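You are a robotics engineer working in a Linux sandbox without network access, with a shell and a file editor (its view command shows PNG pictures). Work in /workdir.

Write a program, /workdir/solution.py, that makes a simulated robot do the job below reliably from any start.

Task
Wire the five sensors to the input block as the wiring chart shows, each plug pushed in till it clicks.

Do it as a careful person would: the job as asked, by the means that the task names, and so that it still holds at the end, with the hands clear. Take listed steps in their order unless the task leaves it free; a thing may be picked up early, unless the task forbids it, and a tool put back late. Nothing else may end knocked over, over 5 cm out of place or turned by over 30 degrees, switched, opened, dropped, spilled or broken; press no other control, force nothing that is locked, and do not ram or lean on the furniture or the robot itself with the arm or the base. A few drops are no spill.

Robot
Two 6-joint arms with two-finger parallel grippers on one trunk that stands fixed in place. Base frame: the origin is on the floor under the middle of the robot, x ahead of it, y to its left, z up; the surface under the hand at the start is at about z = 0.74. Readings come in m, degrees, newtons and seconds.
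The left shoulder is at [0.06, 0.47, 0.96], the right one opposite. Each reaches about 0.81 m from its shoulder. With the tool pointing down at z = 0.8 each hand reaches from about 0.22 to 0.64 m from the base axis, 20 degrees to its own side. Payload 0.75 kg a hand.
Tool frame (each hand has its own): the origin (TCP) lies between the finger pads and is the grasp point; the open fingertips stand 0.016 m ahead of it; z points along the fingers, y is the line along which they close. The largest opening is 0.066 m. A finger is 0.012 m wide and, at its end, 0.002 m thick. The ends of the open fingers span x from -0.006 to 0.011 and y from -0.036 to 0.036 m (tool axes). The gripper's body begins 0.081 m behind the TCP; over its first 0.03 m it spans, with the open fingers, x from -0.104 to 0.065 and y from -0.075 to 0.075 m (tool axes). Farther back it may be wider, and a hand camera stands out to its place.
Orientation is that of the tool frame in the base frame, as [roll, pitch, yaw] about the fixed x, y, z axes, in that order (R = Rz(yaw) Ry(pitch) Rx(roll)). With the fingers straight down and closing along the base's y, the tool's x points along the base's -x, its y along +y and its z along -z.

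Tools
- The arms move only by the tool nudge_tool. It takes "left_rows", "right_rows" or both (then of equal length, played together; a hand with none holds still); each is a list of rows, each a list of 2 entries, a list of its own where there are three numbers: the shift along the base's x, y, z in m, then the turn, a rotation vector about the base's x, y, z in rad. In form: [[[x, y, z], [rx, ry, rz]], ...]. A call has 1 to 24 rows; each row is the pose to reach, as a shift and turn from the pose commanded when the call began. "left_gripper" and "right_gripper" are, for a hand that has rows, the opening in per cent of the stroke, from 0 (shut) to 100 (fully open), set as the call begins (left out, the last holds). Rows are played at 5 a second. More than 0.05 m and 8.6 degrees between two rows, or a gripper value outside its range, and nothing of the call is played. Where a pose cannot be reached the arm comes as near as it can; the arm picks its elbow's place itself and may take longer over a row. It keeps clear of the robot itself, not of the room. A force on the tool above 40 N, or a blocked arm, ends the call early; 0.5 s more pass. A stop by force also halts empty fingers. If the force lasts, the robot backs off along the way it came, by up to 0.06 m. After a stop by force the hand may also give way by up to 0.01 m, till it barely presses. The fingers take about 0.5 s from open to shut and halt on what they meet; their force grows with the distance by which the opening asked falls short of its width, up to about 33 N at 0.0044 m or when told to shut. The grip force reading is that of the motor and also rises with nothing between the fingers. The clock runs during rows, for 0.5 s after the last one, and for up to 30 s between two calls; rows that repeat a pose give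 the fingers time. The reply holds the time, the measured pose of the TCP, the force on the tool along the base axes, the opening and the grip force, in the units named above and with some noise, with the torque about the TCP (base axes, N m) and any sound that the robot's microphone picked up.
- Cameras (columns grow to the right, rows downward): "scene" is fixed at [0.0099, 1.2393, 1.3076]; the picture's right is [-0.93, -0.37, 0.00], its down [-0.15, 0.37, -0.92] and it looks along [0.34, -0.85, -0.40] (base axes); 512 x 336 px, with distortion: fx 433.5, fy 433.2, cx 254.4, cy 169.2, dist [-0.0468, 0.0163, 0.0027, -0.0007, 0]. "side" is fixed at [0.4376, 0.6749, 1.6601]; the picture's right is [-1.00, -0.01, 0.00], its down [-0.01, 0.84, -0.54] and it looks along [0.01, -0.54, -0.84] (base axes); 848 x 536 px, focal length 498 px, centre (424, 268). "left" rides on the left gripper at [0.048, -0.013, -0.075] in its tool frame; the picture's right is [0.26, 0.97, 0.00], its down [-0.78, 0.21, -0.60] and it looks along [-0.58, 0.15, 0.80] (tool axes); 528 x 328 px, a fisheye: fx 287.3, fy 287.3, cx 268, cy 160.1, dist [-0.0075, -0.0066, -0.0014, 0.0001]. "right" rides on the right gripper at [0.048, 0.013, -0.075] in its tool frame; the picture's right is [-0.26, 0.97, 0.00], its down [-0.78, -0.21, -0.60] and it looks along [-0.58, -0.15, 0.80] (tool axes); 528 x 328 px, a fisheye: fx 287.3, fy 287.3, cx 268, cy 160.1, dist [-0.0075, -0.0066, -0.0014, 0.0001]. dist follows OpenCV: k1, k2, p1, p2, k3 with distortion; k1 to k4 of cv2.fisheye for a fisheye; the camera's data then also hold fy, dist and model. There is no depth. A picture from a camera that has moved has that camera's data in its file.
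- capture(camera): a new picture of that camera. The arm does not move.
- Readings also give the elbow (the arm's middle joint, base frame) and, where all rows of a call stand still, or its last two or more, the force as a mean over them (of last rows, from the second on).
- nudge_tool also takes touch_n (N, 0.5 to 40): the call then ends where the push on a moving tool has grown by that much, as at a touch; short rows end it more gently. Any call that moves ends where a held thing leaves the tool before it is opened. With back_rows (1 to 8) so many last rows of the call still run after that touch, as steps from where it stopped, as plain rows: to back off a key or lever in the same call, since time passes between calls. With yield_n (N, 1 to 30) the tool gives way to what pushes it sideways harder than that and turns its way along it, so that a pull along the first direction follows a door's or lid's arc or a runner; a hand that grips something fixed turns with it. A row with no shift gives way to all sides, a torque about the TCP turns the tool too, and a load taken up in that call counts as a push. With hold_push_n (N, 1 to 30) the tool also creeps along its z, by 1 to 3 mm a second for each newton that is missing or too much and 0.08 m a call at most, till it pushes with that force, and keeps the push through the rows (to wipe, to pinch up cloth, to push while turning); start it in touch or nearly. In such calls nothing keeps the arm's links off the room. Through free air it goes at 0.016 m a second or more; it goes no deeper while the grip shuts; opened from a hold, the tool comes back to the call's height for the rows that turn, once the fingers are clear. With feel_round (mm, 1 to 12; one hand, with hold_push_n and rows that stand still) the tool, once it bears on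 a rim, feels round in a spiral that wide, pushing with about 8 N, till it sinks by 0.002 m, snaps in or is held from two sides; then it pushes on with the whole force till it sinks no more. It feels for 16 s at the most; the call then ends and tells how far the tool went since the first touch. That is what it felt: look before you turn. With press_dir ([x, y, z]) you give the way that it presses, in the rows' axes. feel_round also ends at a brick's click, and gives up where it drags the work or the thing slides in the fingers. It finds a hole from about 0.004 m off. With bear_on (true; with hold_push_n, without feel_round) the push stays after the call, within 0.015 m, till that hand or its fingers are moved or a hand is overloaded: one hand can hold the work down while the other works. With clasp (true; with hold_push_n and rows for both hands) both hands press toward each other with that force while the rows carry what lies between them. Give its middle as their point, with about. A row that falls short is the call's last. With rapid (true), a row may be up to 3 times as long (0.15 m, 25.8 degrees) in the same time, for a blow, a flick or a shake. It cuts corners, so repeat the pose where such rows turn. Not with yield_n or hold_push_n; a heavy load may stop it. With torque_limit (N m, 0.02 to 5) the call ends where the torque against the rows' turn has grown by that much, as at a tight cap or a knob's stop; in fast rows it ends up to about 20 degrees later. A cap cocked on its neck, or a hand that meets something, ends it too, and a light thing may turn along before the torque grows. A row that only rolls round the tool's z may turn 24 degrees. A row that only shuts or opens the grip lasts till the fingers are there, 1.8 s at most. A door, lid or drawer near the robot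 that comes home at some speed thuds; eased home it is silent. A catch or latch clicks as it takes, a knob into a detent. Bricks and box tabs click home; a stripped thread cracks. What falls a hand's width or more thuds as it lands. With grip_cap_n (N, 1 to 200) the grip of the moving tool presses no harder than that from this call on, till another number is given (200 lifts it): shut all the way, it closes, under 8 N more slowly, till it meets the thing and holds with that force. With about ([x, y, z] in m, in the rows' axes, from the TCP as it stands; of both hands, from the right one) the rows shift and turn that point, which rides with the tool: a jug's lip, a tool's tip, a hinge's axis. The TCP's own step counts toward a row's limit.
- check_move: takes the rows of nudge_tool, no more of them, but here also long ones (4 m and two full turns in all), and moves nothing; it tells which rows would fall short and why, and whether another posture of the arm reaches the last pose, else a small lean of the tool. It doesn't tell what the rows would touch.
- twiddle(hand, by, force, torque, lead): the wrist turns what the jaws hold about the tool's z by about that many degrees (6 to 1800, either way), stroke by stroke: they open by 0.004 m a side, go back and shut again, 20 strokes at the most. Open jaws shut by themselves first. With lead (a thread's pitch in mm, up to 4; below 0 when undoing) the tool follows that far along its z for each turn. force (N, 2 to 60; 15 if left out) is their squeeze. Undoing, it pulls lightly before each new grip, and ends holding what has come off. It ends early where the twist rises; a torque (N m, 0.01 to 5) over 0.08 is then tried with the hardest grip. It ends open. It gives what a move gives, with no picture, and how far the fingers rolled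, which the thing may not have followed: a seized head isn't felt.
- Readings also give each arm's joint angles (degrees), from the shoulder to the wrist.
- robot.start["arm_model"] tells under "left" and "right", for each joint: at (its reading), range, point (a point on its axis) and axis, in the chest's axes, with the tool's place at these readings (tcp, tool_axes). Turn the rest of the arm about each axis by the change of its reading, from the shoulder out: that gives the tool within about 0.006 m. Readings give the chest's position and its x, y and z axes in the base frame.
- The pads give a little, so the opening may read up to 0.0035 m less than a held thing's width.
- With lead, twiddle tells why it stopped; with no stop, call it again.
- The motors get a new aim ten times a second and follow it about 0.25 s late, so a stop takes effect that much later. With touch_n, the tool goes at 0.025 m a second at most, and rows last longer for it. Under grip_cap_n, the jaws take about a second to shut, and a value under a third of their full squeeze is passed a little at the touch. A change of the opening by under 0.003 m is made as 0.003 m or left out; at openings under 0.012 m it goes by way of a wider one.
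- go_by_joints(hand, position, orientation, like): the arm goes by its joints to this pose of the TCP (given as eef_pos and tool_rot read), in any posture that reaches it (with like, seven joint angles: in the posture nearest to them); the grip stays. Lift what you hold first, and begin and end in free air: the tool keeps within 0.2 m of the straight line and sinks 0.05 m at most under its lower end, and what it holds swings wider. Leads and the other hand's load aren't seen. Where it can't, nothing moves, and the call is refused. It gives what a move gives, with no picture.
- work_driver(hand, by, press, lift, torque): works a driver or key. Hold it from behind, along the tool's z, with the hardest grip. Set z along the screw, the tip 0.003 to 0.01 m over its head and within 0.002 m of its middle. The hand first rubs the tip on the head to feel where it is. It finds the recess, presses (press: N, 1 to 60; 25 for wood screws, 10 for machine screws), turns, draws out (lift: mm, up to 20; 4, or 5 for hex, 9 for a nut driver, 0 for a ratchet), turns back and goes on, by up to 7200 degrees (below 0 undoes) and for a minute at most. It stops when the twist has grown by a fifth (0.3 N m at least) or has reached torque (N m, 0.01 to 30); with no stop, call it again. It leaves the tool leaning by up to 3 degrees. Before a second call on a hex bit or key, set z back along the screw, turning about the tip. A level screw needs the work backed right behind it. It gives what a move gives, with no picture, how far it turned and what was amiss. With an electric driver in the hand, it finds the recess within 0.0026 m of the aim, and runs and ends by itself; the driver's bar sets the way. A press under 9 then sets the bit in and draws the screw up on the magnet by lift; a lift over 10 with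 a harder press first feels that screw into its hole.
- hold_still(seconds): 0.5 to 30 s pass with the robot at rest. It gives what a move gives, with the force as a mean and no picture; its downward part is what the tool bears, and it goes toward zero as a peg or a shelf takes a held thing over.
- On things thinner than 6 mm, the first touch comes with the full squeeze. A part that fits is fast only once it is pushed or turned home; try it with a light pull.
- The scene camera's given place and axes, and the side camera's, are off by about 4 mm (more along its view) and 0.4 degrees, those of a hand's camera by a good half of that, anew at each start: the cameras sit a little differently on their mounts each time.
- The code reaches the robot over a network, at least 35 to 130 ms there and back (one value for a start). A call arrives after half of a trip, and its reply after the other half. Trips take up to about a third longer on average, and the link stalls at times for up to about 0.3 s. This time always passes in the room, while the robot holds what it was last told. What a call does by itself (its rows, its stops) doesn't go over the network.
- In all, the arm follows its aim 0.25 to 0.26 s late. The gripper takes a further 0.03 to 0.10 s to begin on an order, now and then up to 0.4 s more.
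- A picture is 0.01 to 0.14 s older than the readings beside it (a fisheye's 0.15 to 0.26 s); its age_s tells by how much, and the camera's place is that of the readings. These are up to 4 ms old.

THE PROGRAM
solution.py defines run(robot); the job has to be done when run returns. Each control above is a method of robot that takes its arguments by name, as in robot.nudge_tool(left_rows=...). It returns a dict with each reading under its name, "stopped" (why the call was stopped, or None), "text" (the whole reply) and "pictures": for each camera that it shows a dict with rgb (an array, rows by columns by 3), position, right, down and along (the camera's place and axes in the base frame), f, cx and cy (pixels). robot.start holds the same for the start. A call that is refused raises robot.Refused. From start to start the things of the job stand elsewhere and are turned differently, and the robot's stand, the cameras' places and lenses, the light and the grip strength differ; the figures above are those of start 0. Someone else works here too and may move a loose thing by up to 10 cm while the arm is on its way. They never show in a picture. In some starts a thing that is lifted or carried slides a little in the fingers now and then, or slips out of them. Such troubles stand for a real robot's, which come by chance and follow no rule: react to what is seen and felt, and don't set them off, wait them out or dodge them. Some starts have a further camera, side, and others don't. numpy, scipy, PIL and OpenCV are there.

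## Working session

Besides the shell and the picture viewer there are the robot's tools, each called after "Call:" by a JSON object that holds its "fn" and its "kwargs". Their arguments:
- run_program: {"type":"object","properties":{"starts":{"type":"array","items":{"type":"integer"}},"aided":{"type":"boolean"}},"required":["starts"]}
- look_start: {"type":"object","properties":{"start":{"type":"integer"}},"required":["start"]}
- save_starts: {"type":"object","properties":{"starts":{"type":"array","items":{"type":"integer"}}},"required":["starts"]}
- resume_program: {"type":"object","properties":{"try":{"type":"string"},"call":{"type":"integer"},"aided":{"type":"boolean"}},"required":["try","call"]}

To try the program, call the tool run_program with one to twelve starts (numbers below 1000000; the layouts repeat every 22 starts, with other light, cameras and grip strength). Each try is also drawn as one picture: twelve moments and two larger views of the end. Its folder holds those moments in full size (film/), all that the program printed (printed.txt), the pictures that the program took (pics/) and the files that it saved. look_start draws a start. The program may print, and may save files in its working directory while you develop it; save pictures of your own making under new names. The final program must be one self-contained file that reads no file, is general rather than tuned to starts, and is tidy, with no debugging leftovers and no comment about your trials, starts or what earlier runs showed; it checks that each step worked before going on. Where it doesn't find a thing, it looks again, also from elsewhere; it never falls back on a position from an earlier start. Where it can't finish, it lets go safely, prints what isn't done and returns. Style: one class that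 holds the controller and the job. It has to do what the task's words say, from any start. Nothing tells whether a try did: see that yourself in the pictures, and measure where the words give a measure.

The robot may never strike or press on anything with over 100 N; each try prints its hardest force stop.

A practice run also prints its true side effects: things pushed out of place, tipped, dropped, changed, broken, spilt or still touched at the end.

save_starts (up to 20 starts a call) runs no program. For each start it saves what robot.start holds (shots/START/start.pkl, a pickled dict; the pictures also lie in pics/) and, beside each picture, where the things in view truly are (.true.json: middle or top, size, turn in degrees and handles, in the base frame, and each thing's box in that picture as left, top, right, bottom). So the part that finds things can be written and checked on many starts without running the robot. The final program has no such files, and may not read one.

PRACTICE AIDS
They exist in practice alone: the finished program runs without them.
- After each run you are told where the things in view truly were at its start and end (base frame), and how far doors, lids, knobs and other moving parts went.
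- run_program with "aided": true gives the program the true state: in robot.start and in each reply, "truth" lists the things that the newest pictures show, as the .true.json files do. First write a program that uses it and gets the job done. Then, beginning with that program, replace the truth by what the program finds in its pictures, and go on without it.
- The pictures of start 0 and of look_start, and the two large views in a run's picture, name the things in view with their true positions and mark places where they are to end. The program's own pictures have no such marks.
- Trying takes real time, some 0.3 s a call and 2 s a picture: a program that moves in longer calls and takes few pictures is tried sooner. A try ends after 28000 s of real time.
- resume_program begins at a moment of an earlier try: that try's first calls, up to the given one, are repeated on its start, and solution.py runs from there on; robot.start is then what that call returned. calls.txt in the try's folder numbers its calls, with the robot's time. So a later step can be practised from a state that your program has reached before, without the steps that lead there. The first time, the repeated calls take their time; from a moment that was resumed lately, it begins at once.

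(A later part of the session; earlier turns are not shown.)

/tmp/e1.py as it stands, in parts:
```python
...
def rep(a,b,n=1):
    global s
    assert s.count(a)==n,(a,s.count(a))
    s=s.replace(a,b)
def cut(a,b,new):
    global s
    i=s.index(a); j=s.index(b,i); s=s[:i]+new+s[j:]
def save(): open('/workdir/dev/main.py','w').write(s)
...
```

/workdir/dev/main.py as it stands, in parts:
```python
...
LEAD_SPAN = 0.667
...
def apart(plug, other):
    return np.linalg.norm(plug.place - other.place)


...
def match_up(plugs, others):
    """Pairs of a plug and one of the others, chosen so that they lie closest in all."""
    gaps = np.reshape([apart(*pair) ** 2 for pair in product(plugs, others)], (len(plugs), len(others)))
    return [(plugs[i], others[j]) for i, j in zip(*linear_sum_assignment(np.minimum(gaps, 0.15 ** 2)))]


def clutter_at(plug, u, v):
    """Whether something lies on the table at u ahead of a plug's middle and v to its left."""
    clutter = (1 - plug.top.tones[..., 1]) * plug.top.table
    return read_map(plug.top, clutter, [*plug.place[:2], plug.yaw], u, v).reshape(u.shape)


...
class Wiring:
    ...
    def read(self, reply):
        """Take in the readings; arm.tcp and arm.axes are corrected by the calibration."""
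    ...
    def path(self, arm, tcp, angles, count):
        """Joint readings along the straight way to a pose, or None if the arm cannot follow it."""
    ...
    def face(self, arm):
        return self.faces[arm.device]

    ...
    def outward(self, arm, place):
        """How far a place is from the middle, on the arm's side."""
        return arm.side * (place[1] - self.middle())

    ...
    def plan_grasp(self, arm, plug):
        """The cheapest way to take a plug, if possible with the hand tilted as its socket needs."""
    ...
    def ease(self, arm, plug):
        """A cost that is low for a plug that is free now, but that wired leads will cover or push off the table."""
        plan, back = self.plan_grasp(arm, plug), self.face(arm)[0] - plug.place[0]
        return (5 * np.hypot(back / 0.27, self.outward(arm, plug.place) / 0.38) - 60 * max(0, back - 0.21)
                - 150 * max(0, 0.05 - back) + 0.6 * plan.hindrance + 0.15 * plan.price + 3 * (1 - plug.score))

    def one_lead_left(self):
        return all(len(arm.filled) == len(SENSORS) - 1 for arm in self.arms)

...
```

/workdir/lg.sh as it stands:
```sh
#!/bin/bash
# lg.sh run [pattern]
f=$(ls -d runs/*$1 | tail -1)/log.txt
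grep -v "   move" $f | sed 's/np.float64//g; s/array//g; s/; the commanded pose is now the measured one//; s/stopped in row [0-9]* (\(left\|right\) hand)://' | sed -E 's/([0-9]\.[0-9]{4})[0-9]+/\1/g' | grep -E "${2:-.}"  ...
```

```bash
cd /workdir && cat /tmp/e.py; cat /tmp/e.py - > /tmp/e1.py <<'EOF'
cut("    def ease(self, arm, plug):", "    def one_lead_left(self):", '''    def ease(self, arm, plug):
        """A cost that is low for a plug that is free now, but that wired leads will cover or push off the table.

        A plug also stands in for those close to the other device that it is likeliest to draw away from there.
        """
        other, plan, back = self.other(arm), self.plan_grasp(arm, plug), self.face(arm)[0] - plug.place[0]
        far_backs = [self.face(other)[0] - end.place[0] + 0.005 for end in other.plugs
                     if plug is min(arm.plugs, key=lambda near: abs(apart(near, end) - LYING_SPAN))]
        urgency = 60 * max(0, back - 0.21) + 150 * max(0, 0.05 - min([back, *far_backs]))
        return (5 * np.hypot(back / 0.27, self.outward(arm, plug.place) / 0.38) - urgency
                + 0.6 * plan.hindrance + 0.15 * plan.price + 3 * (1 - plug.score))

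''')
rep("LEAD_SPAN = 0.667\n", "# How far apart the plugs of a lead are when it is taut, and when it lies stretched out on the table.\nLEAD_SPAN, LYING_SPAN = 0.667, 0.653\n")
save()
EOF
python3 /tmp/e1.py; grep -n "def ease" -A16 dev/main.py; ./lg.sh 045_start351 "=====|pick|place|firm|try|stands|LAY|RESTEER" 200 | head -60
```

```text
s=open('/workdir/dev/main.py').read()
def rep(a,b,n=1):
    global s
    assert s.count(a)==n,(a,s.count(a))
    s=s.replace(a,b)
def cut(a,b,new):
    global s
    i=s.index(a); j=s.index(b,i); s=s[:i]+new+s[j:]
def save(): open('/workdir/dev/main.py','w').write(s)
1057:    def ease(self, arm, plug):
1058-        """A cost that is low for a plug that is free now, but that wired leads will cover or push off the table.
1059-
1060-        A plug also stands in for those close to the other device that it is likeliest to draw away from there.
1061-        """
1062-        other, plan, back = self.other(arm), self.plan_grasp(arm, plug), self.face(arm)[0] - plug.place[0]
1063-        far_backs = [self.face(other)[0] - end.place[0] + 0.005 for end in other.plugs
1064-                     if plug is min(arm.plugs, key=lambda near: abs(apart(near, end) - LYING_SPAN))]
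1065-        urgency = 60 * max(0, back - 0.21) + 150 * max(0, 0.05 - min([back, *far_backs]))
1066-        return (5 * np.hypot(back / 0.27, self.outward(arm, plug.place) / 0.38) - urgency
1067-                + 0.6 * plan.hindrance + 0.15 * plan.price + 3 * (1 - plug.score))
1068-
1069-    def one_lead_left(self):
1070-        return all(len(arm.filled) == len(SENSORS) - 1 for arm in self.arms)
1071-
1072-    def take_first_end(self):
1073-        """Take a plug of any loose lead, but none on a side where the free end of a half wired lead lies."""
[35] ===== AIR 1
[47] pick left (([0.5839, 0.4262, 0.747 ]), 90, (0.91)) (0.0, (1.47), (([ 90.,  10., -18.]), 0.019, (0.0)))
[54]   place [-0.1  0.8 14.8] ends [1.6 1.4]
[63] pick right (([ 0.5472, -0.2022,  0.747 ]), -93, (0.93)) (0.0, (3.0), (([-93.,   0.,   0.]), (0.024), (0.0)))
[70]   place [-0.3 -0.8  8.7] ends [-1.  -1.9]
[75] LAY DOWN right [ 0.459 -0.277  0.765]
[88] pick right (([ 0.4593, -0.2832,  0.747 ]), -90, (0.93)) (0.0, (0.0), (([-90.,  36.,   0.]), (0.024), (0.0)))
[95]   place [ 0.9  0.3 12.4] ends [-3.4 -4.6]
[105] firm left [-0.  -0.3] 0.0124 [ 0.3 -0.3] 
[106] firm right [0.  0.5] 0.0119 [-0.2 -0.6] 
[118] try left [0. 0.] [ 0.9  0.4 27.7] click 0.0159 23
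[128] try right [0. 0.] [-0.3  0.9 27.5] rim 0.028 14
[129] stands right [-6.  -2.8] [0.03 0.04]
[132] firm right [-0.5  1. ] 0.0119 [-0.7 -0.1] 
[147] try right [ 0.2 -1. ] [ 0.7 -1.  28. ] stuck 0.0217 38
[148] stands right [ 5.8 -5.8] [0.02 0.02]
[150] LAY DOWN right [ 0.429 -0.146  0.765]
[163] pick right (([ 0.4267, -0.1483,  0.747 ]), -90, (0.82)) ((0.4), (0.0), (([-90.,  36.,   0.]), 0.024, (0.038)))
[175]   place [ 0.9  0.3 13.7] ends [-0.8 -3.8]
[181] firm right [-0.   0.2] 0.0119 [-0.  -2.6] 
[189] try right [ 0.2 -0.5] [-0.7  0.1 28.8] rim 0.0266 14
[190] stands right [ 3.2 -1.2] [0.04 0.07]
[193] firm right [-0.   0.2] 0.0119 [-0.  -2.6] 
[201] try right [ 1.  -0.8] [ 0.9  0.2 28. ] rim 0.0272 14
[202] stands right [ 4.1 -1.2] [0.01 0.06]
[205] firm right [-0.3  0.2] 0.0119 [-0.3 -2.6] 
[213] try right [ 0.  -1.8] [ 0.8 -1.4 26.3] rim 0.026 14
[214] stands right [-5.2 -1.4] [0.03 0.05]
[217] firm right [-4.5  4. ] 0.0119 [-4.5  1.1] TIPPED
[217] LAY DOWN right [ 0.459 -0.146  0.765]
[230] pick right (([ 0.4623, -0.1512,  0.747 ]), -86, (0.92)) ((0.51), (3.0), (([-86.,   0.,   0.]), (0.0205), (0.0)))
[237]   place [-4.  -2.4  8.8] ends [-1.3 -2.2]
[238] LAY DOWN right [ 0.429 -0.146  0.765]
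[251] pick right (([ 0.4304, -0.147 ,  0.747 ]), -85, (0.91)) ((0.02), (0.57), (([-85.,  36.,  12.]), 0.019, (0.0)))
[259]   place [ 1.2  0.9 15.1] ends [-3.  -4.2]
[265] firm right [0.  0.3] 0.0121 [ 0.1 -0.4] 
[273] try right [-1. -1.] [-1.3 -1.5 28.1] rim 0.0277 14
[274] stands right [-5.9 -1.6] [0.03 0.05]
[277] firm right [-1.   0.5] 0.0121 [-0.9 -0.2] 
[288] try right [1.2 1.2] [ 1.   0.9 28.9] click 0.0186 20
[290] ===== BEAM 2
[301] pick right (([ 0.5209, -0.1343,  0.747 ]), -91, (0.93)) (0.0, (1.16), (([-91.,  17.,  12.]), (0.024), (0.0)))
[308]   place [-0.   0.9 13.1] ends [-0.7 -1.5]
[320] pick right (([ 0.5211, -0.1344,  0.747 ]), -90, (0.94)) (0.0, (1.16), (([-90.,  17.,  12.]), (0.024), (0.0)))
[327]   place [-0.  -0.3 13. ] ends [-0.  -1.3]
[335] pick left (([0.5254, 0.4961, 0.747 ]), 90, (0.94)) (0.0, (0.0), (([90., 10.,  0.]), (0.024), (0.0)))
[342]   place [ 0.1 -0.3 11.1] ends [1.1 0.6]
[351] firm left [-0. -0.] 0.0119 [0.3 0. ] 
[352] firm right [-0.5 -0.3] 0.0119 [-0.5 -1.5] 
[363] try left [0.2 0.2] [-0.  -0.1 28.3] click 0.0166 20
[368] RESTEER right
[380] try right [1.2 1. ] [ 0.6  0.7 27.7] click 0.0165 17
[382] ===== SPEED 3
[393] pick right (([ 0.492 , -0.1702,  0.747 ]), -79, (0.94)) (0.0, (0.0), (([-79.,  24.,   0.]), (0.024), (0.0)))
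[400]   place [-0.4 -0.1 11.1] ends [-1.9 -2.5]
[408] pick left (([0.4787, 0.4625, 0.747 ]), 84, (0.84)) ((0.65), (0.0), (([84., 10.,  0.]), 0.024, (0.038)))
[419]   place [ 1.  -0.  10.8] ends [0.4 0.5]
[429] firm left [0. 0.] 0.0124 [ 0.1 -0.1] 
[430] firm right [-0.3  0. ] 0.0124 [-0.3 -0.3] 
[439] try left [0.2 0. ] [ 1.1 -0.2 28.4] click 0.0153 14
```

```bash
cd /workdir && python3 - <<'EOF'
import re,glob,numpy as np,ast
# measured spans of the likely pairs in the first survey
out=[]
for f in sorted(glob.glob('runs/04[45]_*/log.txt')):
    t=open(f).read().replace('np.float64','').replace('np.float32','')
    L=re.search(r'survey left (\[.*\])',t); R=re.search(r'survey right (\[.*\])',t)
    L=np.array([p[:2] for p in ast.literal_eval(L.group(1))]);R=np.array([p[:2] for p in ast.literal_eval(R.group(1))])
    if len(L)==5==len(R):
        D=np.linalg.norm(L[:,None]-R,axis=-1)
        from scipy.optimize import linear_sum_assignment as lsa
        i,j=lsa((D-0.66)**2); print(f[5:17],np.sort(D[i,j]).round(3)); out+=list(D[i,j])
print(np.percentile(out,[10,25,50,75,90]))
EOF
```

```text
044_start329 [0.65  0.655 0.657 0.658 0.659]
044_start333 [0.652 0.653 0.653 0.654 0.655]
044_start339 [0.658 0.659 0.662 0.664 0.666]
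044_start340 [0.656 0.671 0.672 0.672 0.674]
044_start341 [0.646 0.657 0.66  0.665 0.665]
044_start342 [0.678 0.678 0.681 0.683 0.683]
044_start343 [0.645 0.654 0.654 0.658 0.66 ]
044_start344 [0.646 0.659 0.662 0.662 0.663]
044_start345 [0.681 0.683 0.685 0.685 0.689]
044_start346 [0.66  0.662 0.662 0.663 0.664]
044_start347 [0.653 0.66  0.67  0.672 0.672]
044_start349 [0.658 0.668 0.671 0.672 0.675]
045_start350 [0.639 0.651 0.659 0.671 0.673]
045_start351 [0.65  0.656 0.657 0.659 0.659]
045_start352 [0.661 0.662 0.673 0.677 0.679]
045_start354 [0.662 0.663 0.663 0.664 0.664]
045_start355 [0.652 0.652 0.653 0.653 0.654]
045_start356 [0.656 0.664 0.667 0.668 0.669]
045_start357 [0.652 0.657 0.659 0.662 0.666]
045_start358 [0.67  0.671 0.671 0.672 0.672]
045_start359 [0.669 0.671 0.672 0.673 0.674]
045_start360 [0.665 0.666 0.666 0.667 0.669]
045_start361 [0.66  0.66  0.662 0.667 0.667]
045_start362 [0.655 0.669 0.67  0.671 0.672]
[0.65304778 0.65756137 0.66325032 0.67116391 0.6753973 ]
```

```bash
cd /workdir && cat /tmp/e.py - > /tmp/e1.py <<'EOF'
cut("    def ease(self, arm, plug):", "    def one_lead_left(self):", '''    def ease(self, arm, plug):
        """A cost that is low for a plug that is free now, but that wired leads will cover or push off the table.

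        It is low too where the lead's other plug seems to lie close to a device, and can be drawn away by this one.
        """
        other, plan, back = self.other(arm), self.plan_grasp(arm, plug), self.face(arm)[0] - plug.place[0]
        far_backs = [self.face(other)[0] - far.place[0] + 0.005
                     for near, far in match_up(arm.plugs, other.plugs, LEAD_SPAN) if near is plug]
        urgency = 60 * max(0, back - 0.21) + 150 * max(0, 0.05 - min([back, *far_backs]))
        return (5 * np.hypot(back / 0.27, self.outward(arm, plug.place) / 0.38) - urgency
                + 0.6 * plan.hindrance + 0.15 * plan.price + 3 * (1 - plug.score))

''')
rep("# How far apart the plugs of a lead are when it is taut, and when it lies stretched out on the table.\nLEAD_SPAN, LYING_SPAN = 0.667, 0.653\n", "LEAD_SPAN = 0.667\n")
cut("def match_up(plugs, others):", "def clutter_at(", '''def match_up(plugs, others, span=0):
    """Pairs of a plug and one of the others, chosen so that in all they come closest to lying that far apart."""
    misses = np.reshape([apart(*pair) - span for pair in product(plugs, others)], (len(plugs), len(others)))
    return [(plugs[i], others[j]) for i, j in zip(*linear_sum_assignment(np.minimum(misses ** 2, 0.15 ** 2)))]


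''')
save()
EOF
python3 /tmp/e1.py; cp dev/wrap.py solution.py; cat dev/wrap.py | head -40; cat > /tmp/near.py <<'EOF'
import re,glob,numpy as np,ast,pickle,sys
sys.path.insert(0,'dev')
seen={}
for f in sorted(glob.glob('runs/03[5-8]_*/log.txt')+glob.glob('runs/04[45]_*/log.txt')):
    t=open(f).read().replace('np.float64','').replace('np.float32','')
    L=re.search(r'survey left (\[.*\])',t); R=re.search(r'survey right (\[.*\])',t)
    if not L: continue
    n=int(re.search(r'start(\d+)',f).group(1))
    fl=re.findall(r'left \d+ \[ ?([\d.]+)',t); fr=re.findall(r'right \d+ \[ ?([\d.]+)',t)
    L=np.array([p[:2] for p in ast.literal_eval(L.group(1))]);R=np.array([p[:2] for p in ast.literal_eval(R.group(1))])
    seen[n%22]=(n,np.sort(float(fl[-1])-L[:,0]).round(3),np.sort(float(fr[-1])-R[:,0]).round(3))
for k in sorted(seen): print(k,*seen[k])
EOF
python3 /tmp/near.py
```

```text
import sys; sys.path.insert(0,'/workdir/dev')
import main, rec, traceback, numpy as np
def run(robot):
    r=rec.Rec(robot); w=main.Wiring(r); views=[]; log=open('log.txt','w')
    def say(*a):
        print(f'[{len(r.log)}]',*a,file=log,flush=True)
        if str(a[0]).startswith(('Not','Stopped','TROUBLE','LAY','MISSED','NO CLICK','stray')): print(f'[{len(r.log)}]',*a)
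    main.print=say
    look=w.look
    def look2(arm,*a,**k):
        v=look(arm,*a,**k); views.append((len(r.log),arm.name,v)); return v
    w.look=look2
    move=w.move
    def move2(*g,**k):
        n=len(r.log); ok=move(*g,**k)
        main.print('   move',len(r.log)-n,ok,[(a.name,p.round(3).tolist(),np.degrees(o).round().tolist(),((a.tcp-p)*1e3).round(1).tolist()) for a,p,o in g],w.reply['stopped'] or '',w.reply.get('heard','')); return ok
    w.move=move2
    try: w.work()
    except Exception: traceback.print_exc(file=sys.stdout)
    finally:
        r.save(dict(faces=w.faces,chart=w.chart,arms=[{k:v for k,v in vars(a).items() if k not in('studied','plugs','others','table')} for a in w.arms],views=[(i,n,{k:x for k,x in vars(v).items() if k not in('rgb','free')}) for i,n,v in views]))
0 352 [7.464 7.542 7.58  7.595 7.646] [1.488 1.569 1.599 1.611 1.657]
1 353 [7.56  7.601 7.718 7.719 7.763] [4.562 4.687 4.709 4.738 4.744]
2 354 [5.63  5.651 5.672 5.709 5.73 ] [4.588 4.595 4.635 4.64  4.698]
3 355 [7.476 7.533 7.615 7.635 7.671] [3.523 3.558 3.597 3.624 3.651]
4 356 [6.515 6.549 6.584 6.658 6.692] [2.566 2.574 2.614 2.655 2.713]
5 357 [8.549 8.631 8.664 8.671 8.735] [4.559 4.594 4.643 4.679 4.71 ]
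6 358 [7.544 7.552 7.599 7.632 7.693] [3.507 3.537 3.58  3.642 3.695]
7 359 [7.525 7.536 7.56  7.651 7.688] [5.513 5.519 5.532 5.65  5.693]
8 360 [7.489 7.57  7.591 7.634 7.64 ] [2.472 2.507 2.544 2.568 2.611]
9 361 [7.608 7.646 7.665 7.734 7.781] [3.517 3.638 3.656 3.682 3.764]
10 362 [7.555 7.56  7.613 7.637 7.688] [5.521 5.596 5.611 5.639 5.65 ]
11 341 [7.468 7.574 7.612 7.618 7.643] [3.491 3.528 3.568 3.604 3.648]
12 342 [7.541 7.579 7.612 7.63  7.683] [3.566 3.639 3.649 3.669 3.682]
13 343 [7.517 7.588 7.623 7.624 7.694] [5.518 5.59  5.615 5.623 5.637]
14 344 [7.462 7.473 7.526 7.635 7.666] [3.487 3.505 3.584 3.622 3.644]
15 345 [7.523 7.553 7.56  7.602 7.691] [5.573 5.586 5.646 5.662 5.701]
16 346 [7.524 7.53  7.624 7.652 7.701] [4.5   4.574 4.609 4.614 4.714]
17 347 [7.568 7.603 7.663 7.715 7.759] [5.645 5.648 5.683 5.737 5.764]
18 348 [7.454 7.472 7.543 7.638 7.671] [5.464 5.479 5.545 5.571 5.651]
19 349 [7.481 7.493 7.555 7.603 7.656] [5.47  5.523 5.566 5.619 5.653]
20 350 [6.463 6.498 6.541 6.582 6.609] [2.464 2.502 2.51  2.56  2.619]
21 351 [4.415 4.476 4.508 4.517 4.597] [3.397 3.453 3.475 3.506 3.56 ]
```

```bash
cd /workdir && sed -i "s/fl=re.findall.*/import rec; fc=rec.load(f.split('\/')[1])['extra']['faces']; fl=[fc['rail'][0]]; fr=[fc['block'][0]]/" /tmp/near.py && python3 /tmp/near.py
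```

```text
0 352 [0.039 0.117 0.155 0.17  0.221] [0.055 0.136 0.166 0.178 0.224]
1 353 [0.026 0.067 0.184 0.185 0.229] [0.016 0.141 0.163 0.192 0.198]
2 354 [0.137 0.158 0.179 0.216 0.237] [0.11  0.117 0.157 0.162 0.22 ]
3 355 [0.031 0.088 0.17  0.19  0.226] [0.077 0.112 0.151 0.178 0.205]
4 356 [0.038 0.072 0.107 0.181 0.215] [0.071 0.079 0.119 0.16  0.218]
5 357 [0.025 0.107 0.14  0.147 0.211] [0.028 0.063 0.112 0.148 0.179]
6 358 [0.059 0.067 0.114 0.147 0.208] [0.013 0.043 0.086 0.148 0.201]
7 359 [0.04  0.051 0.075 0.166 0.203] [0.036 0.042 0.055 0.173 0.216]
8 360 [0.047 0.128 0.149 0.192 0.198] [0.037 0.072 0.109 0.133 0.176]
9 361 [0.072 0.11  0.129 0.198 0.245] [-0.026  0.095  0.113  0.139  0.221]
10 362 [0.065 0.07  0.123 0.147 0.198] [0.038 0.113 0.128 0.156 0.167]
11 341 [0.038 0.144 0.182 0.188 0.213] [0.064 0.101 0.141 0.177 0.221]
12 342 [0.06  0.098 0.131 0.149 0.202] [0.082 0.155 0.165 0.185 0.198]
13 343 [0.034 0.105 0.14  0.141 0.211] [0.018 0.09  0.115 0.123 0.137]
14 344 [0.027 0.038 0.091 0.2   0.231] [0.041 0.059 0.138 0.176 0.198]
15 345 [0.036 0.066 0.073 0.115 0.204] [0.088 0.101 0.161 0.177 0.216]
16 346 [0.041 0.047 0.141 0.169 0.218] [0.016 0.09  0.125 0.13  0.23 ]
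17 347 [0.027 0.062 0.122 0.174 0.218] [0.098 0.101 0.136 0.19  0.217]
18 348 [0.012 0.03  0.101 0.196 0.229] [0.027 0.042 0.108 0.134 0.214]
19 349 [0.05  0.062 0.124 0.172 0.225] [0.033 0.086 0.129 0.182 0.216]
20 350 [0.034 0.069 0.112 0.153 0.18 ] [0.034 0.072 0.08  0.13  0.189]
21 351 [0.031 0.092 0.124 0.133 0.213] [0.011 0.067 0.089 0.12  0.174]
```

```bash
cd /workdir && cat /tmp/e.py - > /tmp/e1.py <<'EOF'
cut("    def ease(self, arm, plug):", "    def one_lead_left(self):", '''    def ease(self, arm, plug):
        """A cost that is low for a plug that is free now, but that wired leads will cover or push off the table.

        It is low too where the lead's other plug seems to lie cramped at a device, so that this one must draw it away.
        """
        other, plan, back = self.other(arm), self.plan_grasp(arm, plug), self.face(arm)[0] - plug.place[0]
        cramped = [self.face(other)[0] - far.place[0] for near, far in match_up(arm.plugs, other.plugs, LEAD_SPAN)
                   if near is plug and self.plan_grasp(other, far).price > 6]
        urgency = 60 * max(0, back - 0.21) + 150 * max(0, 0.05 - min([back, *cramped]))
        return (5 * np.hypot(back / 0.27, self.outward(arm, plug.place) / 0.38) - urgency
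                + 0.6 * plan.hindrance + 0.15 * plan.price + 3 * (1 - plug.score))

''')
save()
EOF
python3 /tmp/e1.py
```

```text
(no output)
```

Call:
{"fn": "run_program", "kwargs": {"starts": [351,373,395,417,370,380]}}

```text
start 351: the program ran to its end; ended at 1604 s after 1059 calls; force stops 7, the hardest at 40 N; side effects: none; picture: runs/046_start351/film.png
truly, at the start (base frame, m): sensor lead middle [0.419, 0.118, 0.743]; sensor plug middle [0.401, 0.452, 0.747], turned 3.0 degrees; sensor plug middle [0.436, -0.216, 0.747], turned -176.0 degrees; sensor lead middle [0.536, 0.233, 0.743]; sensor plug middle [0.488, 0.561, 0.746], turned -179.0 degrees; sensor plug middle [0.601, -0.095, 0.746], turned 8.0 degrees; sensor lead middle [0.486, 0.155, 0.743]; sensor plug middle [0.48, 0.49, 0.747], turned 0.0 degrees; sensor plug middle [0.49, -0.18, 0.747], turned -179.0 degrees; sensor lead middle [0.526, 0.193, 0.744]; sensor plug middle [0.521, 0.527, 0.746], turned -176.0 degrees; sensor plug middle [0.521, -0.141, 0.746], turned -1.0 degrees; sensor lead middle [0.562, 0.098, 0.744]; sensor plug middle [0.582, 0.432, 0.746], turned 180.0 degrees; sensor plug middle [0.543, -0.236, 0.746], turned -3.0 degrees
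truly, at the end (base frame, m): sensor lead middle [0.492, 0.191, 0.76]; sensor plug middle [0.6, 0.447, 0.79], turned -75.0 degrees; sensor plug middle [0.599, -0.075, 0.789], turned -100.0 degrees; sensor lead middle [0.442, 0.371, 0.744]; sensor plug middle [0.399, 0.693, 0.746], turned 169.0 degrees; sensor plug middle [0.557, 0.063, 0.746], turned 31.0 degrees; sensor lead middle [0.463, 0.12, 0.756]; sensor plug middle [0.6, 0.291, 0.79], turned 104.0 degrees; sensor plug middle [0.6, -0.034, 0.79], turned 91.0 degrees; sensor lead middle [0.496, 0.251, 0.758]; sensor plug middle [0.6, 0.499, 0.79], turned 89.0 degrees; sensor plug middle [0.599, 0.008, 0.789], turned -95.0 degrees; sensor lead middle [0.466, 0.188, 0.759]; sensor plug middle [0.599, 0.395, 0.789], turned 88.0 degrees; sensor plug middle [0.599, 0.05, 0.789], turned -94.0 degrees
[132] LAY DOWN right [ 0.459 -0.278  0.765]
[145] stray right [ 0.458 -0.281  0.747] [ 0.458 -0.284  0.747]
[334] NO CLICK right stuck
[337] LAY DOWN right [ 0.474 -0.25   0.765]
[356] stray right [ 0.473 -0.252  0.747] [ 0.479 -0.254  0.747]
[1059] Not wired: DISC.

start 373: the program ran to its end; ended at 755 s after 484 calls; force stops 3, the hardest at 40 N; side effects: none; picture: runs/046_start373/film.png
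truly, at the start (base frame, m): sensor lead middle [0.419, 0.118, 0.743]; sensor plug middle [0.401, 0.453, 0.747], turned 3.0 degrees; sensor plug middle [0.436, -0.216, 0.747], turned -176.0 degrees; sensor lead middle [0.536, 0.233, 0.743]; sensor plug middle [0.488, 0.561, 0.746], turned -179.0 degrees; sensor plug middle [0.601, -0.094, 0.746], turned 8.0 degrees; sensor lead middle [0.486, 0.155, 0.743]; sensor plug middle [0.48, 0.49, 0.747], turned 0.0 degrees; sensor plug middle [0.49, -0.179, 0.747], turned -179.0 degrees; sensor lead middle [0.526, 0.193, 0.744]; sensor plug middle [0.521, 0.527, 0.746], turned -176.0 degrees; sensor plug middle [0.522, -0.141, 0.746], turned -1.0 degrees; sensor lead middle [0.562, 0.098, 0.744]; sensor plug middle [0.582, 0.432, 0.746], turned 180.0 degrees; sensor plug middle [0.543, -0.236, 0.746], turned -3.0 degrees
truly, at the end (base frame, m): sensor lead middle [0.497, 0.234, 0.76]; sensor plug middle [0.599, 0.499, 0.79], turned 75.0 degrees; sensor plug middle [0.6, 0.009, 0.79], turned -93.0 degrees; sensor lead middle [0.495, 0.224, 0.76]; sensor plug middle [0.599, 0.396, 0.79], turned 86.0 degrees; sensor plug middle [0.599, 0.05, 0.789], turned -94.0 degrees; sensor lead middle [0.444, 0.125, 0.758]; sensor plug middle [0.6, 0.291, 0.79], turned -21.0 degrees; sensor plug middle [0.599, -0.034, 0.79], turned -92.0 degrees; sensor lead middle [0.508, 0.114, 0.765]; sensor plug middle [0.6, 0.343, 0.79], turned 90.0 degrees; sensor plug middle [0.6, -0.16, 0.79], turned 90.0 degrees; sensor lead middle [0.5, 0.173, 0.758]; sensor plug middle [0.6, 0.447, 0.79], turned -89.0 degrees; sensor plug middle [0.6, -0.075, 0.79], turned -92.0 degrees
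[72] LAY DOWN right [ 0.426 -0.278  0.765]
[83] stray right [ 0.425 -0.279  0.747] [ 0.423 -0.279  0.747]
[312] LAY DOWN left [0.431 0.502 0.765]
[322] stray left [0.494 0.437 0.747] [0.499 0.458 0.747]
[404] LAY DOWN right [ 0.426 -0.158  0.765]
[415] stray right [ 0.428 -0.159  0.747] [ 0.428 -0.165  0.747]
[452] NO CLICK right rim

start 395: the program ran to its end; ended at 5063 s after 3445 calls; force stops 8, the hardest at 40 N; side effects: none; picture: runs/046_start395/film.png
truly, at the start (base frame, m): sensor lead middle [0.419, 0.118, 0.743]; sensor plug middle [0.401, 0.453, 0.747], turned 3.0 degrees; sensor plug middle [0.436, -0.216, 0.747], turned -176.0 degrees; sensor lead middle [0.536, 0.233, 0.743]; sensor plug middle [0.488, 0.561, 0.746], turned -179.0 degrees; sensor plug middle [0.601, -0.094, 0.746], turned 8.0 degrees; sensor lead middle [0.486, 0.155, 0.743]; sensor plug middle [0.48, 0.49, 0.747], turned 0.0 degrees; sensor plug middle [0.49, -0.179, 0.747], turned -179.0 degrees; sensor lead middle [0.526, 0.193, 0.744]; sensor plug middle [0.521, 0.527, 0.746], turned -176.0 degrees; sensor plug middle [0.522, -0.141, 0.746], turned -1.0 degrees; sensor lead middle [0.562, 0.098, 0.744]; sensor plug middle [0.582, 0.432, 0.746], turned 180.0 degrees; sensor plug middle [0.543, -0.236, 0.746], turned -3.0 degrees
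truly, at the end (base frame, m): sensor lead middle [0.401, 0.555, 0.749]; sensor plug middle [0.452, 0.75, 0.746], turned -31.0 degrees; sensor plug middle [0.442, 0.663, 0.753], turned 12.0 degrees; sensor lead middle [0.416, 0.387, 0.745]; sensor plug middle [0.42, 0.715, 0.746], turned 168.0 degrees; sensor plug middle [0.528, 0.082, 0.746], turned 36.0 degrees; sensor lead middle [0.44, 0.354, 0.751]; sensor plug middle [0.599, 0.5, 0.789], turned -88.0 degrees; sensor plug middle [0.422, 0.043, 0.746], turned -176.0 degrees; sensor lead middle [0.482, 0.197, 0.761]; sensor plug middle [0.599, 0.292, 0.79], turned 87.0 degrees; sensor plug middle [0.6, -0.033, 0.79], turned 104.0 degrees; sensor lead middle [0.392, 0.421, 0.676]; sensor plug middle [0.599, 0.395, 0.79], turned 87.0 degrees; sensor plug middle [0.328, 0.461, 0.414], turned 1.0 degrees
 [ 0.457 -0.147  0.747]
[527] NO CLICK right rim
[539] NO CLICK right rim
[560] NO CLICK right stuck
[563] LAY DOWN right [ 0.425 -0.146  0.765]
[582] stray right [ 0.427 -0.145  0.747] [ 0.427 -0.145  0.747]
[607] NO CLICK right rim
[619] NO CLICK right rim
[636] NO CLICK right rim
[661] NO CLICK right stuck
[664] LAY DOWN right [ 0.455 -0.146  0.765]
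[683] stray right [ 0.453 -0.146  0.747] [ 0.457 -0.143  0.747]
[716] NO CLICK right stuck
[719] LAY DOWN right [ 0.425 -0.146  0.765]
[738] stray right [ 0.425 -0.148  0.747] [ 0.427 -0.147  0.747]
[832] NO CLICK right rim
[836] LAY DOWN right [ 0.425 -0.042  0.765]
[855] stray right [ 0.425 -0.042  0.747] None
Traceback (most recent call last):
  File "/workdir/dev/main.py", line 1395, in wire
    self.advance(busy)
    ~~~~~~~~~~~~^^^^^^
  File "/workdir/dev/main.py", line 1375, in advance
    self.take_other_end(*empty)
    ~~~~~~~~~~~~~~~~~~~^^^^^^^^
  File "/workdir/dev/main.py", line 1088, in take_other_end
    raise LookupError(f'a plug for the {arm.device} was not found')
LookupError: a plug for the block was not found
[855] TROUBLE a plug for the block was not found
[910] LAY DOWN right [ 0.425 -0.217  0.765]
[929] stray right [ 0.423 -0.218  0.747] [ 0.422 -0.219  0.747]
[1492] MISSED left 0.0
[1669] MISSED left 0.0105
[1812] MISSED left 0.0
[1850] MISSED left 0.0
[1885] MISSED left 0.0
[2462] stray right [0.608 0.06  0.79 ] None
Traceback (most recent call last):
  File "/workdir/dev/main.py", line 1395, in wire
    self.advance(busy)
    ~~~~~~~~~~~~^^^^^^
  File "/workdir/dev/main.py", line 1375, in advance
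    self.take_other_end(*empty)
    ~~~~~~~~~~~~~~~~~~~^^^^^^^^
  File "/workdir/dev/main.py", line 1088, in take_other_end
    raise LookupError(f'a plug for the {arm.device} was not found')
LookupError: a plug for the block was not found
[2462] TROUBLE a plug for the block was not found
[2476] stray right [0.609 0.018 0.79 ] None
Traceback (most recent call last):
  File "/workdir/dev/main.py", line 1395, in wire
    self.advance(busy)
    ~~~~~~~~~~~~^^^^^^
  File "/workdir/dev/main.py", line 1375, in advance
    self.take_other_end(*empty)
    ~~~~~~~~~~~~~~~~~~~^^^^^^^^
  File "/workdir/dev/main.py", line 1088, in take_other_end
    raise LookupError(f'a plug for the {arm.device} was not found')
LookupError: a plug for the block was not found
[2476] TROUBLE a plug for the block was not found
[3445] Not wired: BEAM.
[3445] Not wired: GUARD.
[3445] Not wired: AIR.
[3445] Not wired: DISC.

start 417: the program ran to its end; ended at 992 s after 647 calls; force stops 3, the hardest at 40 N; side effects: none; picture: runs/046_start417/film.png
truly, at the start (base frame, m): sensor lead middle [0.419, 0.118, 0.743]; sensor plug middle [0.401, 0.452, 0.747], turned 3.0 degrees; sensor plug middle [0.436, -0.216, 0.747], turned -176.0 degrees; sensor lead middle [0.536, 0.233, 0.743]; sensor plug middle [0.488, 0.561, 0.746], turned -179.0 degrees; sensor plug middle [0.601, -0.095, 0.746], turned 8.0 degrees; sensor lead middle [0.486, 0.155, 0.743]; sensor plug middle [0.48, 0.49, 0.747], turned 0.0 degrees; sensor plug middle [0.49, -0.18, 0.747], turned -179.0 degrees; sensor lead middle [0.526, 0.193, 0.744]; sensor plug middle [0.521, 0.527, 0.746], turned -176.0 degrees; sensor plug middle [0.521, -0.141, 0.746], turned -1.0 degrees; sensor lead middle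 [0.562, 0.098, 0.744]; sensor plug middle [0.582, 0.432, 0.746], turned 180.0 degrees; sensor plug middle [0.543, -0.236, 0.746], turned -3.0 degrees
truly, at the end (base frame, m): sensor lead middle [0.496, 0.254, 0.762]; sensor plug middle [0.599, 0.499, 0.789], turned 87.0 degrees; sensor plug middle [0.6, 0.008, 0.79], turned -102.0 degrees; sensor lead middle [0.495, 0.237, 0.758]; sensor plug middle [0.6, 0.395, 0.79], turned 88.0 degrees; sensor plug middle [0.599, 0.049, 0.79], turned -91.0 degrees; sensor lead middle [0.503, 0.188, 0.763]; sensor plug middle [0.6, 0.447, 0.79], turned -80.0 degrees; sensor plug middle [0.6, -0.076, 0.79], turned -92.0 degrees; sensor lead middle [0.503, 0.097, 0.757]; sensor plug middle [0.6, 0.343, 0.79], turned 90.0 degrees; sensor plug middle [0.6, -0.16, 0.79], turned 91.0 degrees; sensor lead middle [0.474, 0.119, 0.758]; sensor plug middle [0.6, 0.291, 0.79], turned 88.0 degrees; sensor plug middle [0.6, -0.034, 0.79], turned 114.0 degrees
[80] LAY DOWN right [ 0.441 -0.277  0.765]
[91] stray right [ 0.438 -0.278  0.747] [ 0.437 -0.282  0.747]
[199] NO CLICK right rim
[211] NO CLICK right rim
[223] NO CLICK right rim
[364] MISSED right 0.017
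[381] MISSED right 0.0172
[409] MISSED right 0.017
[424] MISSED right 0.0172
[476] LAY DOWN right [ 0.426 -0.217  0.765]
[487] stray right [ 0.424 -0.219  0.747] [ 0.42  -0.211  0.747]
[579] LAY DOWN right [ 0.426 -0.217  0.765]
[590] stray right [ 0.429 -0.221  0.747] [ 0.428 -0.223  0.747]

start 370: the program ran to its end; ended at 587 s after 392 calls; force stops 1, the hardest at 40 N; side effects: none; picture: runs/046_start370/film.png
truly, at the start (base frame, m): sensor lead middle [0.4, -0.187, 0.743]; sensor plug middle [0.369, 0.146, 0.747], turned 5.0 degrees; sensor plug middle [0.431, -0.52, 0.747], turned -174.0 degrees; sensor lead middle [0.342, -0.063, 0.743]; sensor plug middle [0.334, 0.271, 0.747], turned -178.0 degrees; sensor plug middle [0.352, -0.398, 0.747], turned -178.0 degrees; sensor lead middle [0.523, 0.029, 0.743]; sensor plug middle [0.532, 0.362, 0.747], turned 175.0 degrees; sensor plug middle [0.522, -0.303, 0.747], turned -178.0 degrees; sensor lead middle [0.46, -0.06, 0.743]; sensor plug middle [0.463, 0.275, 0.747], turned -1.0 degrees; sensor plug middle [0.457, -0.395, 0.747], turned -180.0 degrees; sensor lead middle [0.537, -0.064, 0.744]; sensor plug middle [0.551, 0.269, 0.746], turned 178.0 degrees; sensor plug middle [0.538, -0.399, 0.746], turned 0.0 degrees
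truly, at the end (base frame, m): sensor lead middle [0.402, -0.087, 0.758]; sensor plug middle [0.55, 0.091, 0.79], turned -83.0 degrees; sensor plug middle [0.55, -0.234, 0.79], turned 109.0 degrees; sensor lead middle [0.447, -0.019, 0.769]; sensor plug middle [0.549, 0.247, 0.79], turned 19.0 degrees; sensor plug middle [0.55, -0.276, 0.79], turned 96.0 degrees; sensor lead middle [0.439, 0.051, 0.756]; sensor plug middle [0.549, 0.299, 0.79], turned -84.0 degrees; sensor plug middle [0.55, -0.192, 0.79], turned -91.0 degrees; sensor lead middle [0.439, -0.097, 0.76]; sensor plug middle [0.55, 0.143, 0.79], turned 84.0 degrees; sensor plug middle [0.55, -0.36, 0.79], turned 85.0 degrees; sensor lead middle [0.423, -0.024, 0.758]; sensor plug middle [0.549, 0.195, 0.789], turned 89.0 degrees; sensor plug middle [0.55, -0.15, 0.789], turned 95.0 degrees

start 380: the program ran to its end; ended at 583 s after 386 calls; force stops 0; side effects: none; picture: runs/046_start380/film.png
truly, at the start (base frame, m): sensor lead middle [0.31, 0.066, 0.743]; sensor plug middle [0.309, 0.401, 0.747], turned 0.0 degrees; sensor plug middle [0.311, -0.269, 0.747], turned -179.0 degrees; sensor lead middle [0.368, 0.121, 0.743]; sensor plug middle [0.371, 0.455, 0.747], turned -180.0 degrees; sensor plug middle [0.365, -0.214, 0.747], turned 180.0 degrees; sensor lead middle [0.415, 0.014, 0.743]; sensor plug middle [0.403, 0.349, 0.747], turned -174.0 degrees; sensor plug middle [0.426, -0.321, 0.747], turned -178.0 degrees; sensor lead middle [0.464, 0.156, 0.743]; sensor plug middle [0.46, 0.491, 0.746], turned 0.0 degrees; sensor plug middle [0.47, -0.178, 0.746], turned -173.0 degrees; sensor lead middle [0.467, 0.004, 0.744]; sensor plug middle [0.449, 0.337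, 0.746], turned 0.0 degrees; sensor plug middle [0.498, -0.329, 0.746], turned -177.0 degrees; wiring chart middle [0.665, 0.094, 0.873], turned -92.0 degrees
truly, at the end (base frame, m): sensor lead middle [0.386, -0.01, 0.764]; sensor plug middle [0.499, 0.243, 0.789], turned -16.0 degrees; sensor plug middle [0.5, -0.26, 0.79], turned 92.0 degrees; sensor lead middle [0.398, 0.085, 0.758]; sensor plug middle [0.499, 0.347, 0.789], turned 9.0 degrees; sensor plug middle [0.5, -0.176, 0.79], turned 156.0 degrees; sensor lead middle [0.357, 0.046, 0.755]; sensor plug middle [0.499, 0.191, 0.789], turned 86.0 degrees; sensor plug middle [0.5, -0.134, 0.79], turned 92.0 degrees; sensor lead middle [0.388, 0.147, 0.756]; sensor plug middle [0.499, 0.399, 0.79], turned 30.0 degrees; sensor plug middle [0.5, -0.092, 0.79], turned 139.0 degrees; sensor lead middle [0.358, 0.091, 0.758]; sensor plug middle [0.499, 0.295, 0.79], turned -86.0 degrees; sensor plug middle [0.5, -0.05, 0.79], turned -92.0 degrees; wiring chart middle [0.665, 0.094, 0.873], turned -92.0 degrees
```

```bash
cd /workdir; ./lg.sh 046_start351 "=====|survey|pick|tug|TROUBLE|SNAG" 230 | head -48
```

```text
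[35] ===== AIR 1
[43] survey left [(0.403, 0.448, 93, (0.93)), (0.491, 0.557, 91, (0.92)), (0.524, 0.522, 92, (0.91)), (0.584, 0.425, 89, (0.9)), (0.483, 0.484, 89, (0.76))]
[43] survey right [(0.439, -0.211, -88, (0.92)), (0.494, -0.173, -89, (0.92)), (0.546, -0.23, -91, (0.91)), (0.524, -0.134, -90, (0.91)), (0.603, -0.085, -82, (0.81))]
[45] pick left (([0.4905, 0.5561, 0.747 ]), 91, (0.93)) (0.0, (0.0), (([91., 10.,  0.]), (0.024), (0.0)))
[58] survey right [(0.491, -0.173, -89, (0.92)), (0.44, -0.211, -88, (0.92)), (0.546, -0.229, -91, (0.92)), (0.525, -0.134, -90, (0.91)), (0.601, -0.066, -77, (0.9))]
[58] tug [((0.0195), (0.658))]
[65] survey right [(0.44, -0.211, -88, (0.92)), (0.491, -0.173, -89, (0.92)), (0.524, -0.134, -90, (0.92)), (0.546, -0.229, -91, (0.92)), (0.595, -0.031, -76, (0.82))]
[65] tug [((0.0352), (0.657))]
[72] survey right [(0.491, -0.173, -89, (0.92)), (0.44, -0.211, -88, (0.92)), (0.546, -0.229, -91, (0.92)), (0.524, -0.134, -90, (0.92)), (0.588, 0.006, -76, (0.88))]
[72] tug [((0.0364), (0.656))]
[79] survey right [(0.491, -0.174, -89, (0.93)), (0.44, -0.211, -87, (0.92)), (0.547, -0.23, -92, (0.92)), (0.525, -0.135, -90, (0.9)), (0.581, 0.036, -75, (0.88))]
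[79] tug [((0.0304), (0.656))]
[86] survey right [(0.491, -0.173, -89, (0.92)), (0.44, -0.211, -88, (0.92)), (0.546, -0.23, -92, (0.92)), (0.524, -0.135, -90, (0.92)), (0.573, 0.066, -73, (0.82))]
[86] tug [((0.0303), (0.655))]
[100] survey left [(0.403, 0.448, 92, (0.92)), (0.418, 0.703, 96, (0.92)), (0.524, 0.522, 92, (0.92)), (0.479, 0.485, 91, (0.9)), (0.584, 0.425, 89, (0.9))]
[100] survey right [(0.44, -0.211, -88, (0.92)), (0.491, -0.174, -89, (0.92)), (0.546, -0.23, -91, (0.92)), (0.525, -0.135, -90, (0.9)), (0.573, 0.067, -73, (0.82))]
[102] pick left (([0.5835, 0.4268, 0.747 ]), 89, (0.93)) ((0.0), (1.47), (([ 89.,  10., -18.]), 0.019, (0.0)))
[118] survey right [(0.491, -0.174, -89, (0.92)), (0.44, -0.211, -88, (0.92)), (0.524, -0.135, -90, (0.91)), (0.547, -0.204, -93, (0.91)), (0.574, 0.066, -76, (0.89))]
[118] tug [((0.0262), (0.659))]
[120] pick right (([ 0.5463, -0.2034,  0.747 ]), -93, (0.94)) ((0.0), (3.0), (([-93.,   0.,   0.]), (0.024), (0.0)))
[145] survey right [(0.491, -0.174, -89, (0.93)), (0.458, -0.284, -92, (0.92)), (0.44, -0.211, -88, (0.92)), (0.522, -0.135, -91, (0.92)), (0.569, 0.065, -77, (0.87))]
[147] pick right (([ 0.4577, -0.2845,  0.747 ]), -91, (0.94)) ((0.0), (0.0), (([-91.,  36.,   0.]), (0.024), (0.0)))
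[189] ===== BEAM 2
[200] survey left [(0.413, 0.703, 97, (0.92)), (0.403, 0.448, 93, (0.92)), (0.522, 0.521, 89, (0.91)), (0.481, 0.485, 91, (0.91))]
[200] survey right [(0.492, -0.167, -71, (0.92)), (0.44, -0.21, -88, (0.92)), (0.522, -0.135, -89, (0.91)), (0.568, 0.07, -76, (0.76))]
[202] pick right (([ 0.5203, -0.1355,  0.747 ]), -90, (0.93)) (0.0, (1.16), (([-90.,  17.,  12.]), (0.024), (0.0)))
[215] survey left [(0.404, 0.448, 93, (0.92)), (0.413, 0.703, 98, (0.92)), (0.523, 0.495, 85, (0.91)), (0.481, 0.485, 91, (0.91))]
[215] tug [((0.0259), (0.657))]
[217] pick left (([0.5223, 0.495 , 0.747 ]), 85, (0.93)) (0.0, (0.0), (([85., 10.,  0.]), (0.024), (0.0)))
[257] ===== SPEED 3
[274] survey left [(0.403, 0.447, 92, (0.93)), (0.413, 0.703, 98, (0.92)), (0.481, 0.485, 91, (0.91))]
[274] survey right [(0.492, -0.168, -71, (0.92)), (0.44, -0.211, -88, (0.92)), (0.568, 0.068, -76, (0.75))]
[276] pick left (([0.4815, 0.485 , 0.747 ]), 91, (0.93)) (0.0, (0.0), (([91., 10.,  0.]), (0.0237), (0.0)))
[292] survey right [(0.44, -0.211, -88, (0.92)), (0.483, -0.131, -82, (0.92)), (0.569, 0.071, -74, (0.8))]
[292] tug [((0.0375), (0.646))]
[294] pick right (([ 0.4816, -0.1293,  0.747 ]), -82, (0.94)) (0.0, (0.14), (([-82.,  17.,   0.]), (0.024), (0.0)))
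[356] survey right [(0.439, -0.211, -87, (0.92)), (0.479, -0.254, -90, (0.92))]
[358] pick right (([ 0.4786, -0.2537,  0.747 ]), -90, (0.93)) (0.0, (0.0), (([-90.,  24.,   0.]), (0.024), (0.0)))
[385] ===== GUARD 4
[401] survey left [(0.415, 0.633, 98, (0.93)), (0.403, 0.447, 92, (0.93))]
[401] survey right [(0.44, -0.21, -87, (0.92))]
[403] pick left (([0.403 , 0.4475, 0.747 ]), 92, (0.93)) (0.0, (0.0), (([92., 10.,  0.]), (0.024), (0.0)))
[424] survey right [(0.437, -0.184, -87, (0.92))]
[424] tug [((0.0264), (0.662))]
[426] pick right (([ 0.4366, -0.1832,  0.747 ]), -87, (0.93)) (0.0, (0.0), (([-87.,  17.,   0.]), (0.024), (0.0)))
[466] ===== DISC 6
[482] survey left [(0.416, 0.633, 98, (0.92))]
[482] survey right [(0.594, 0.022, -56, (0.67))]
```

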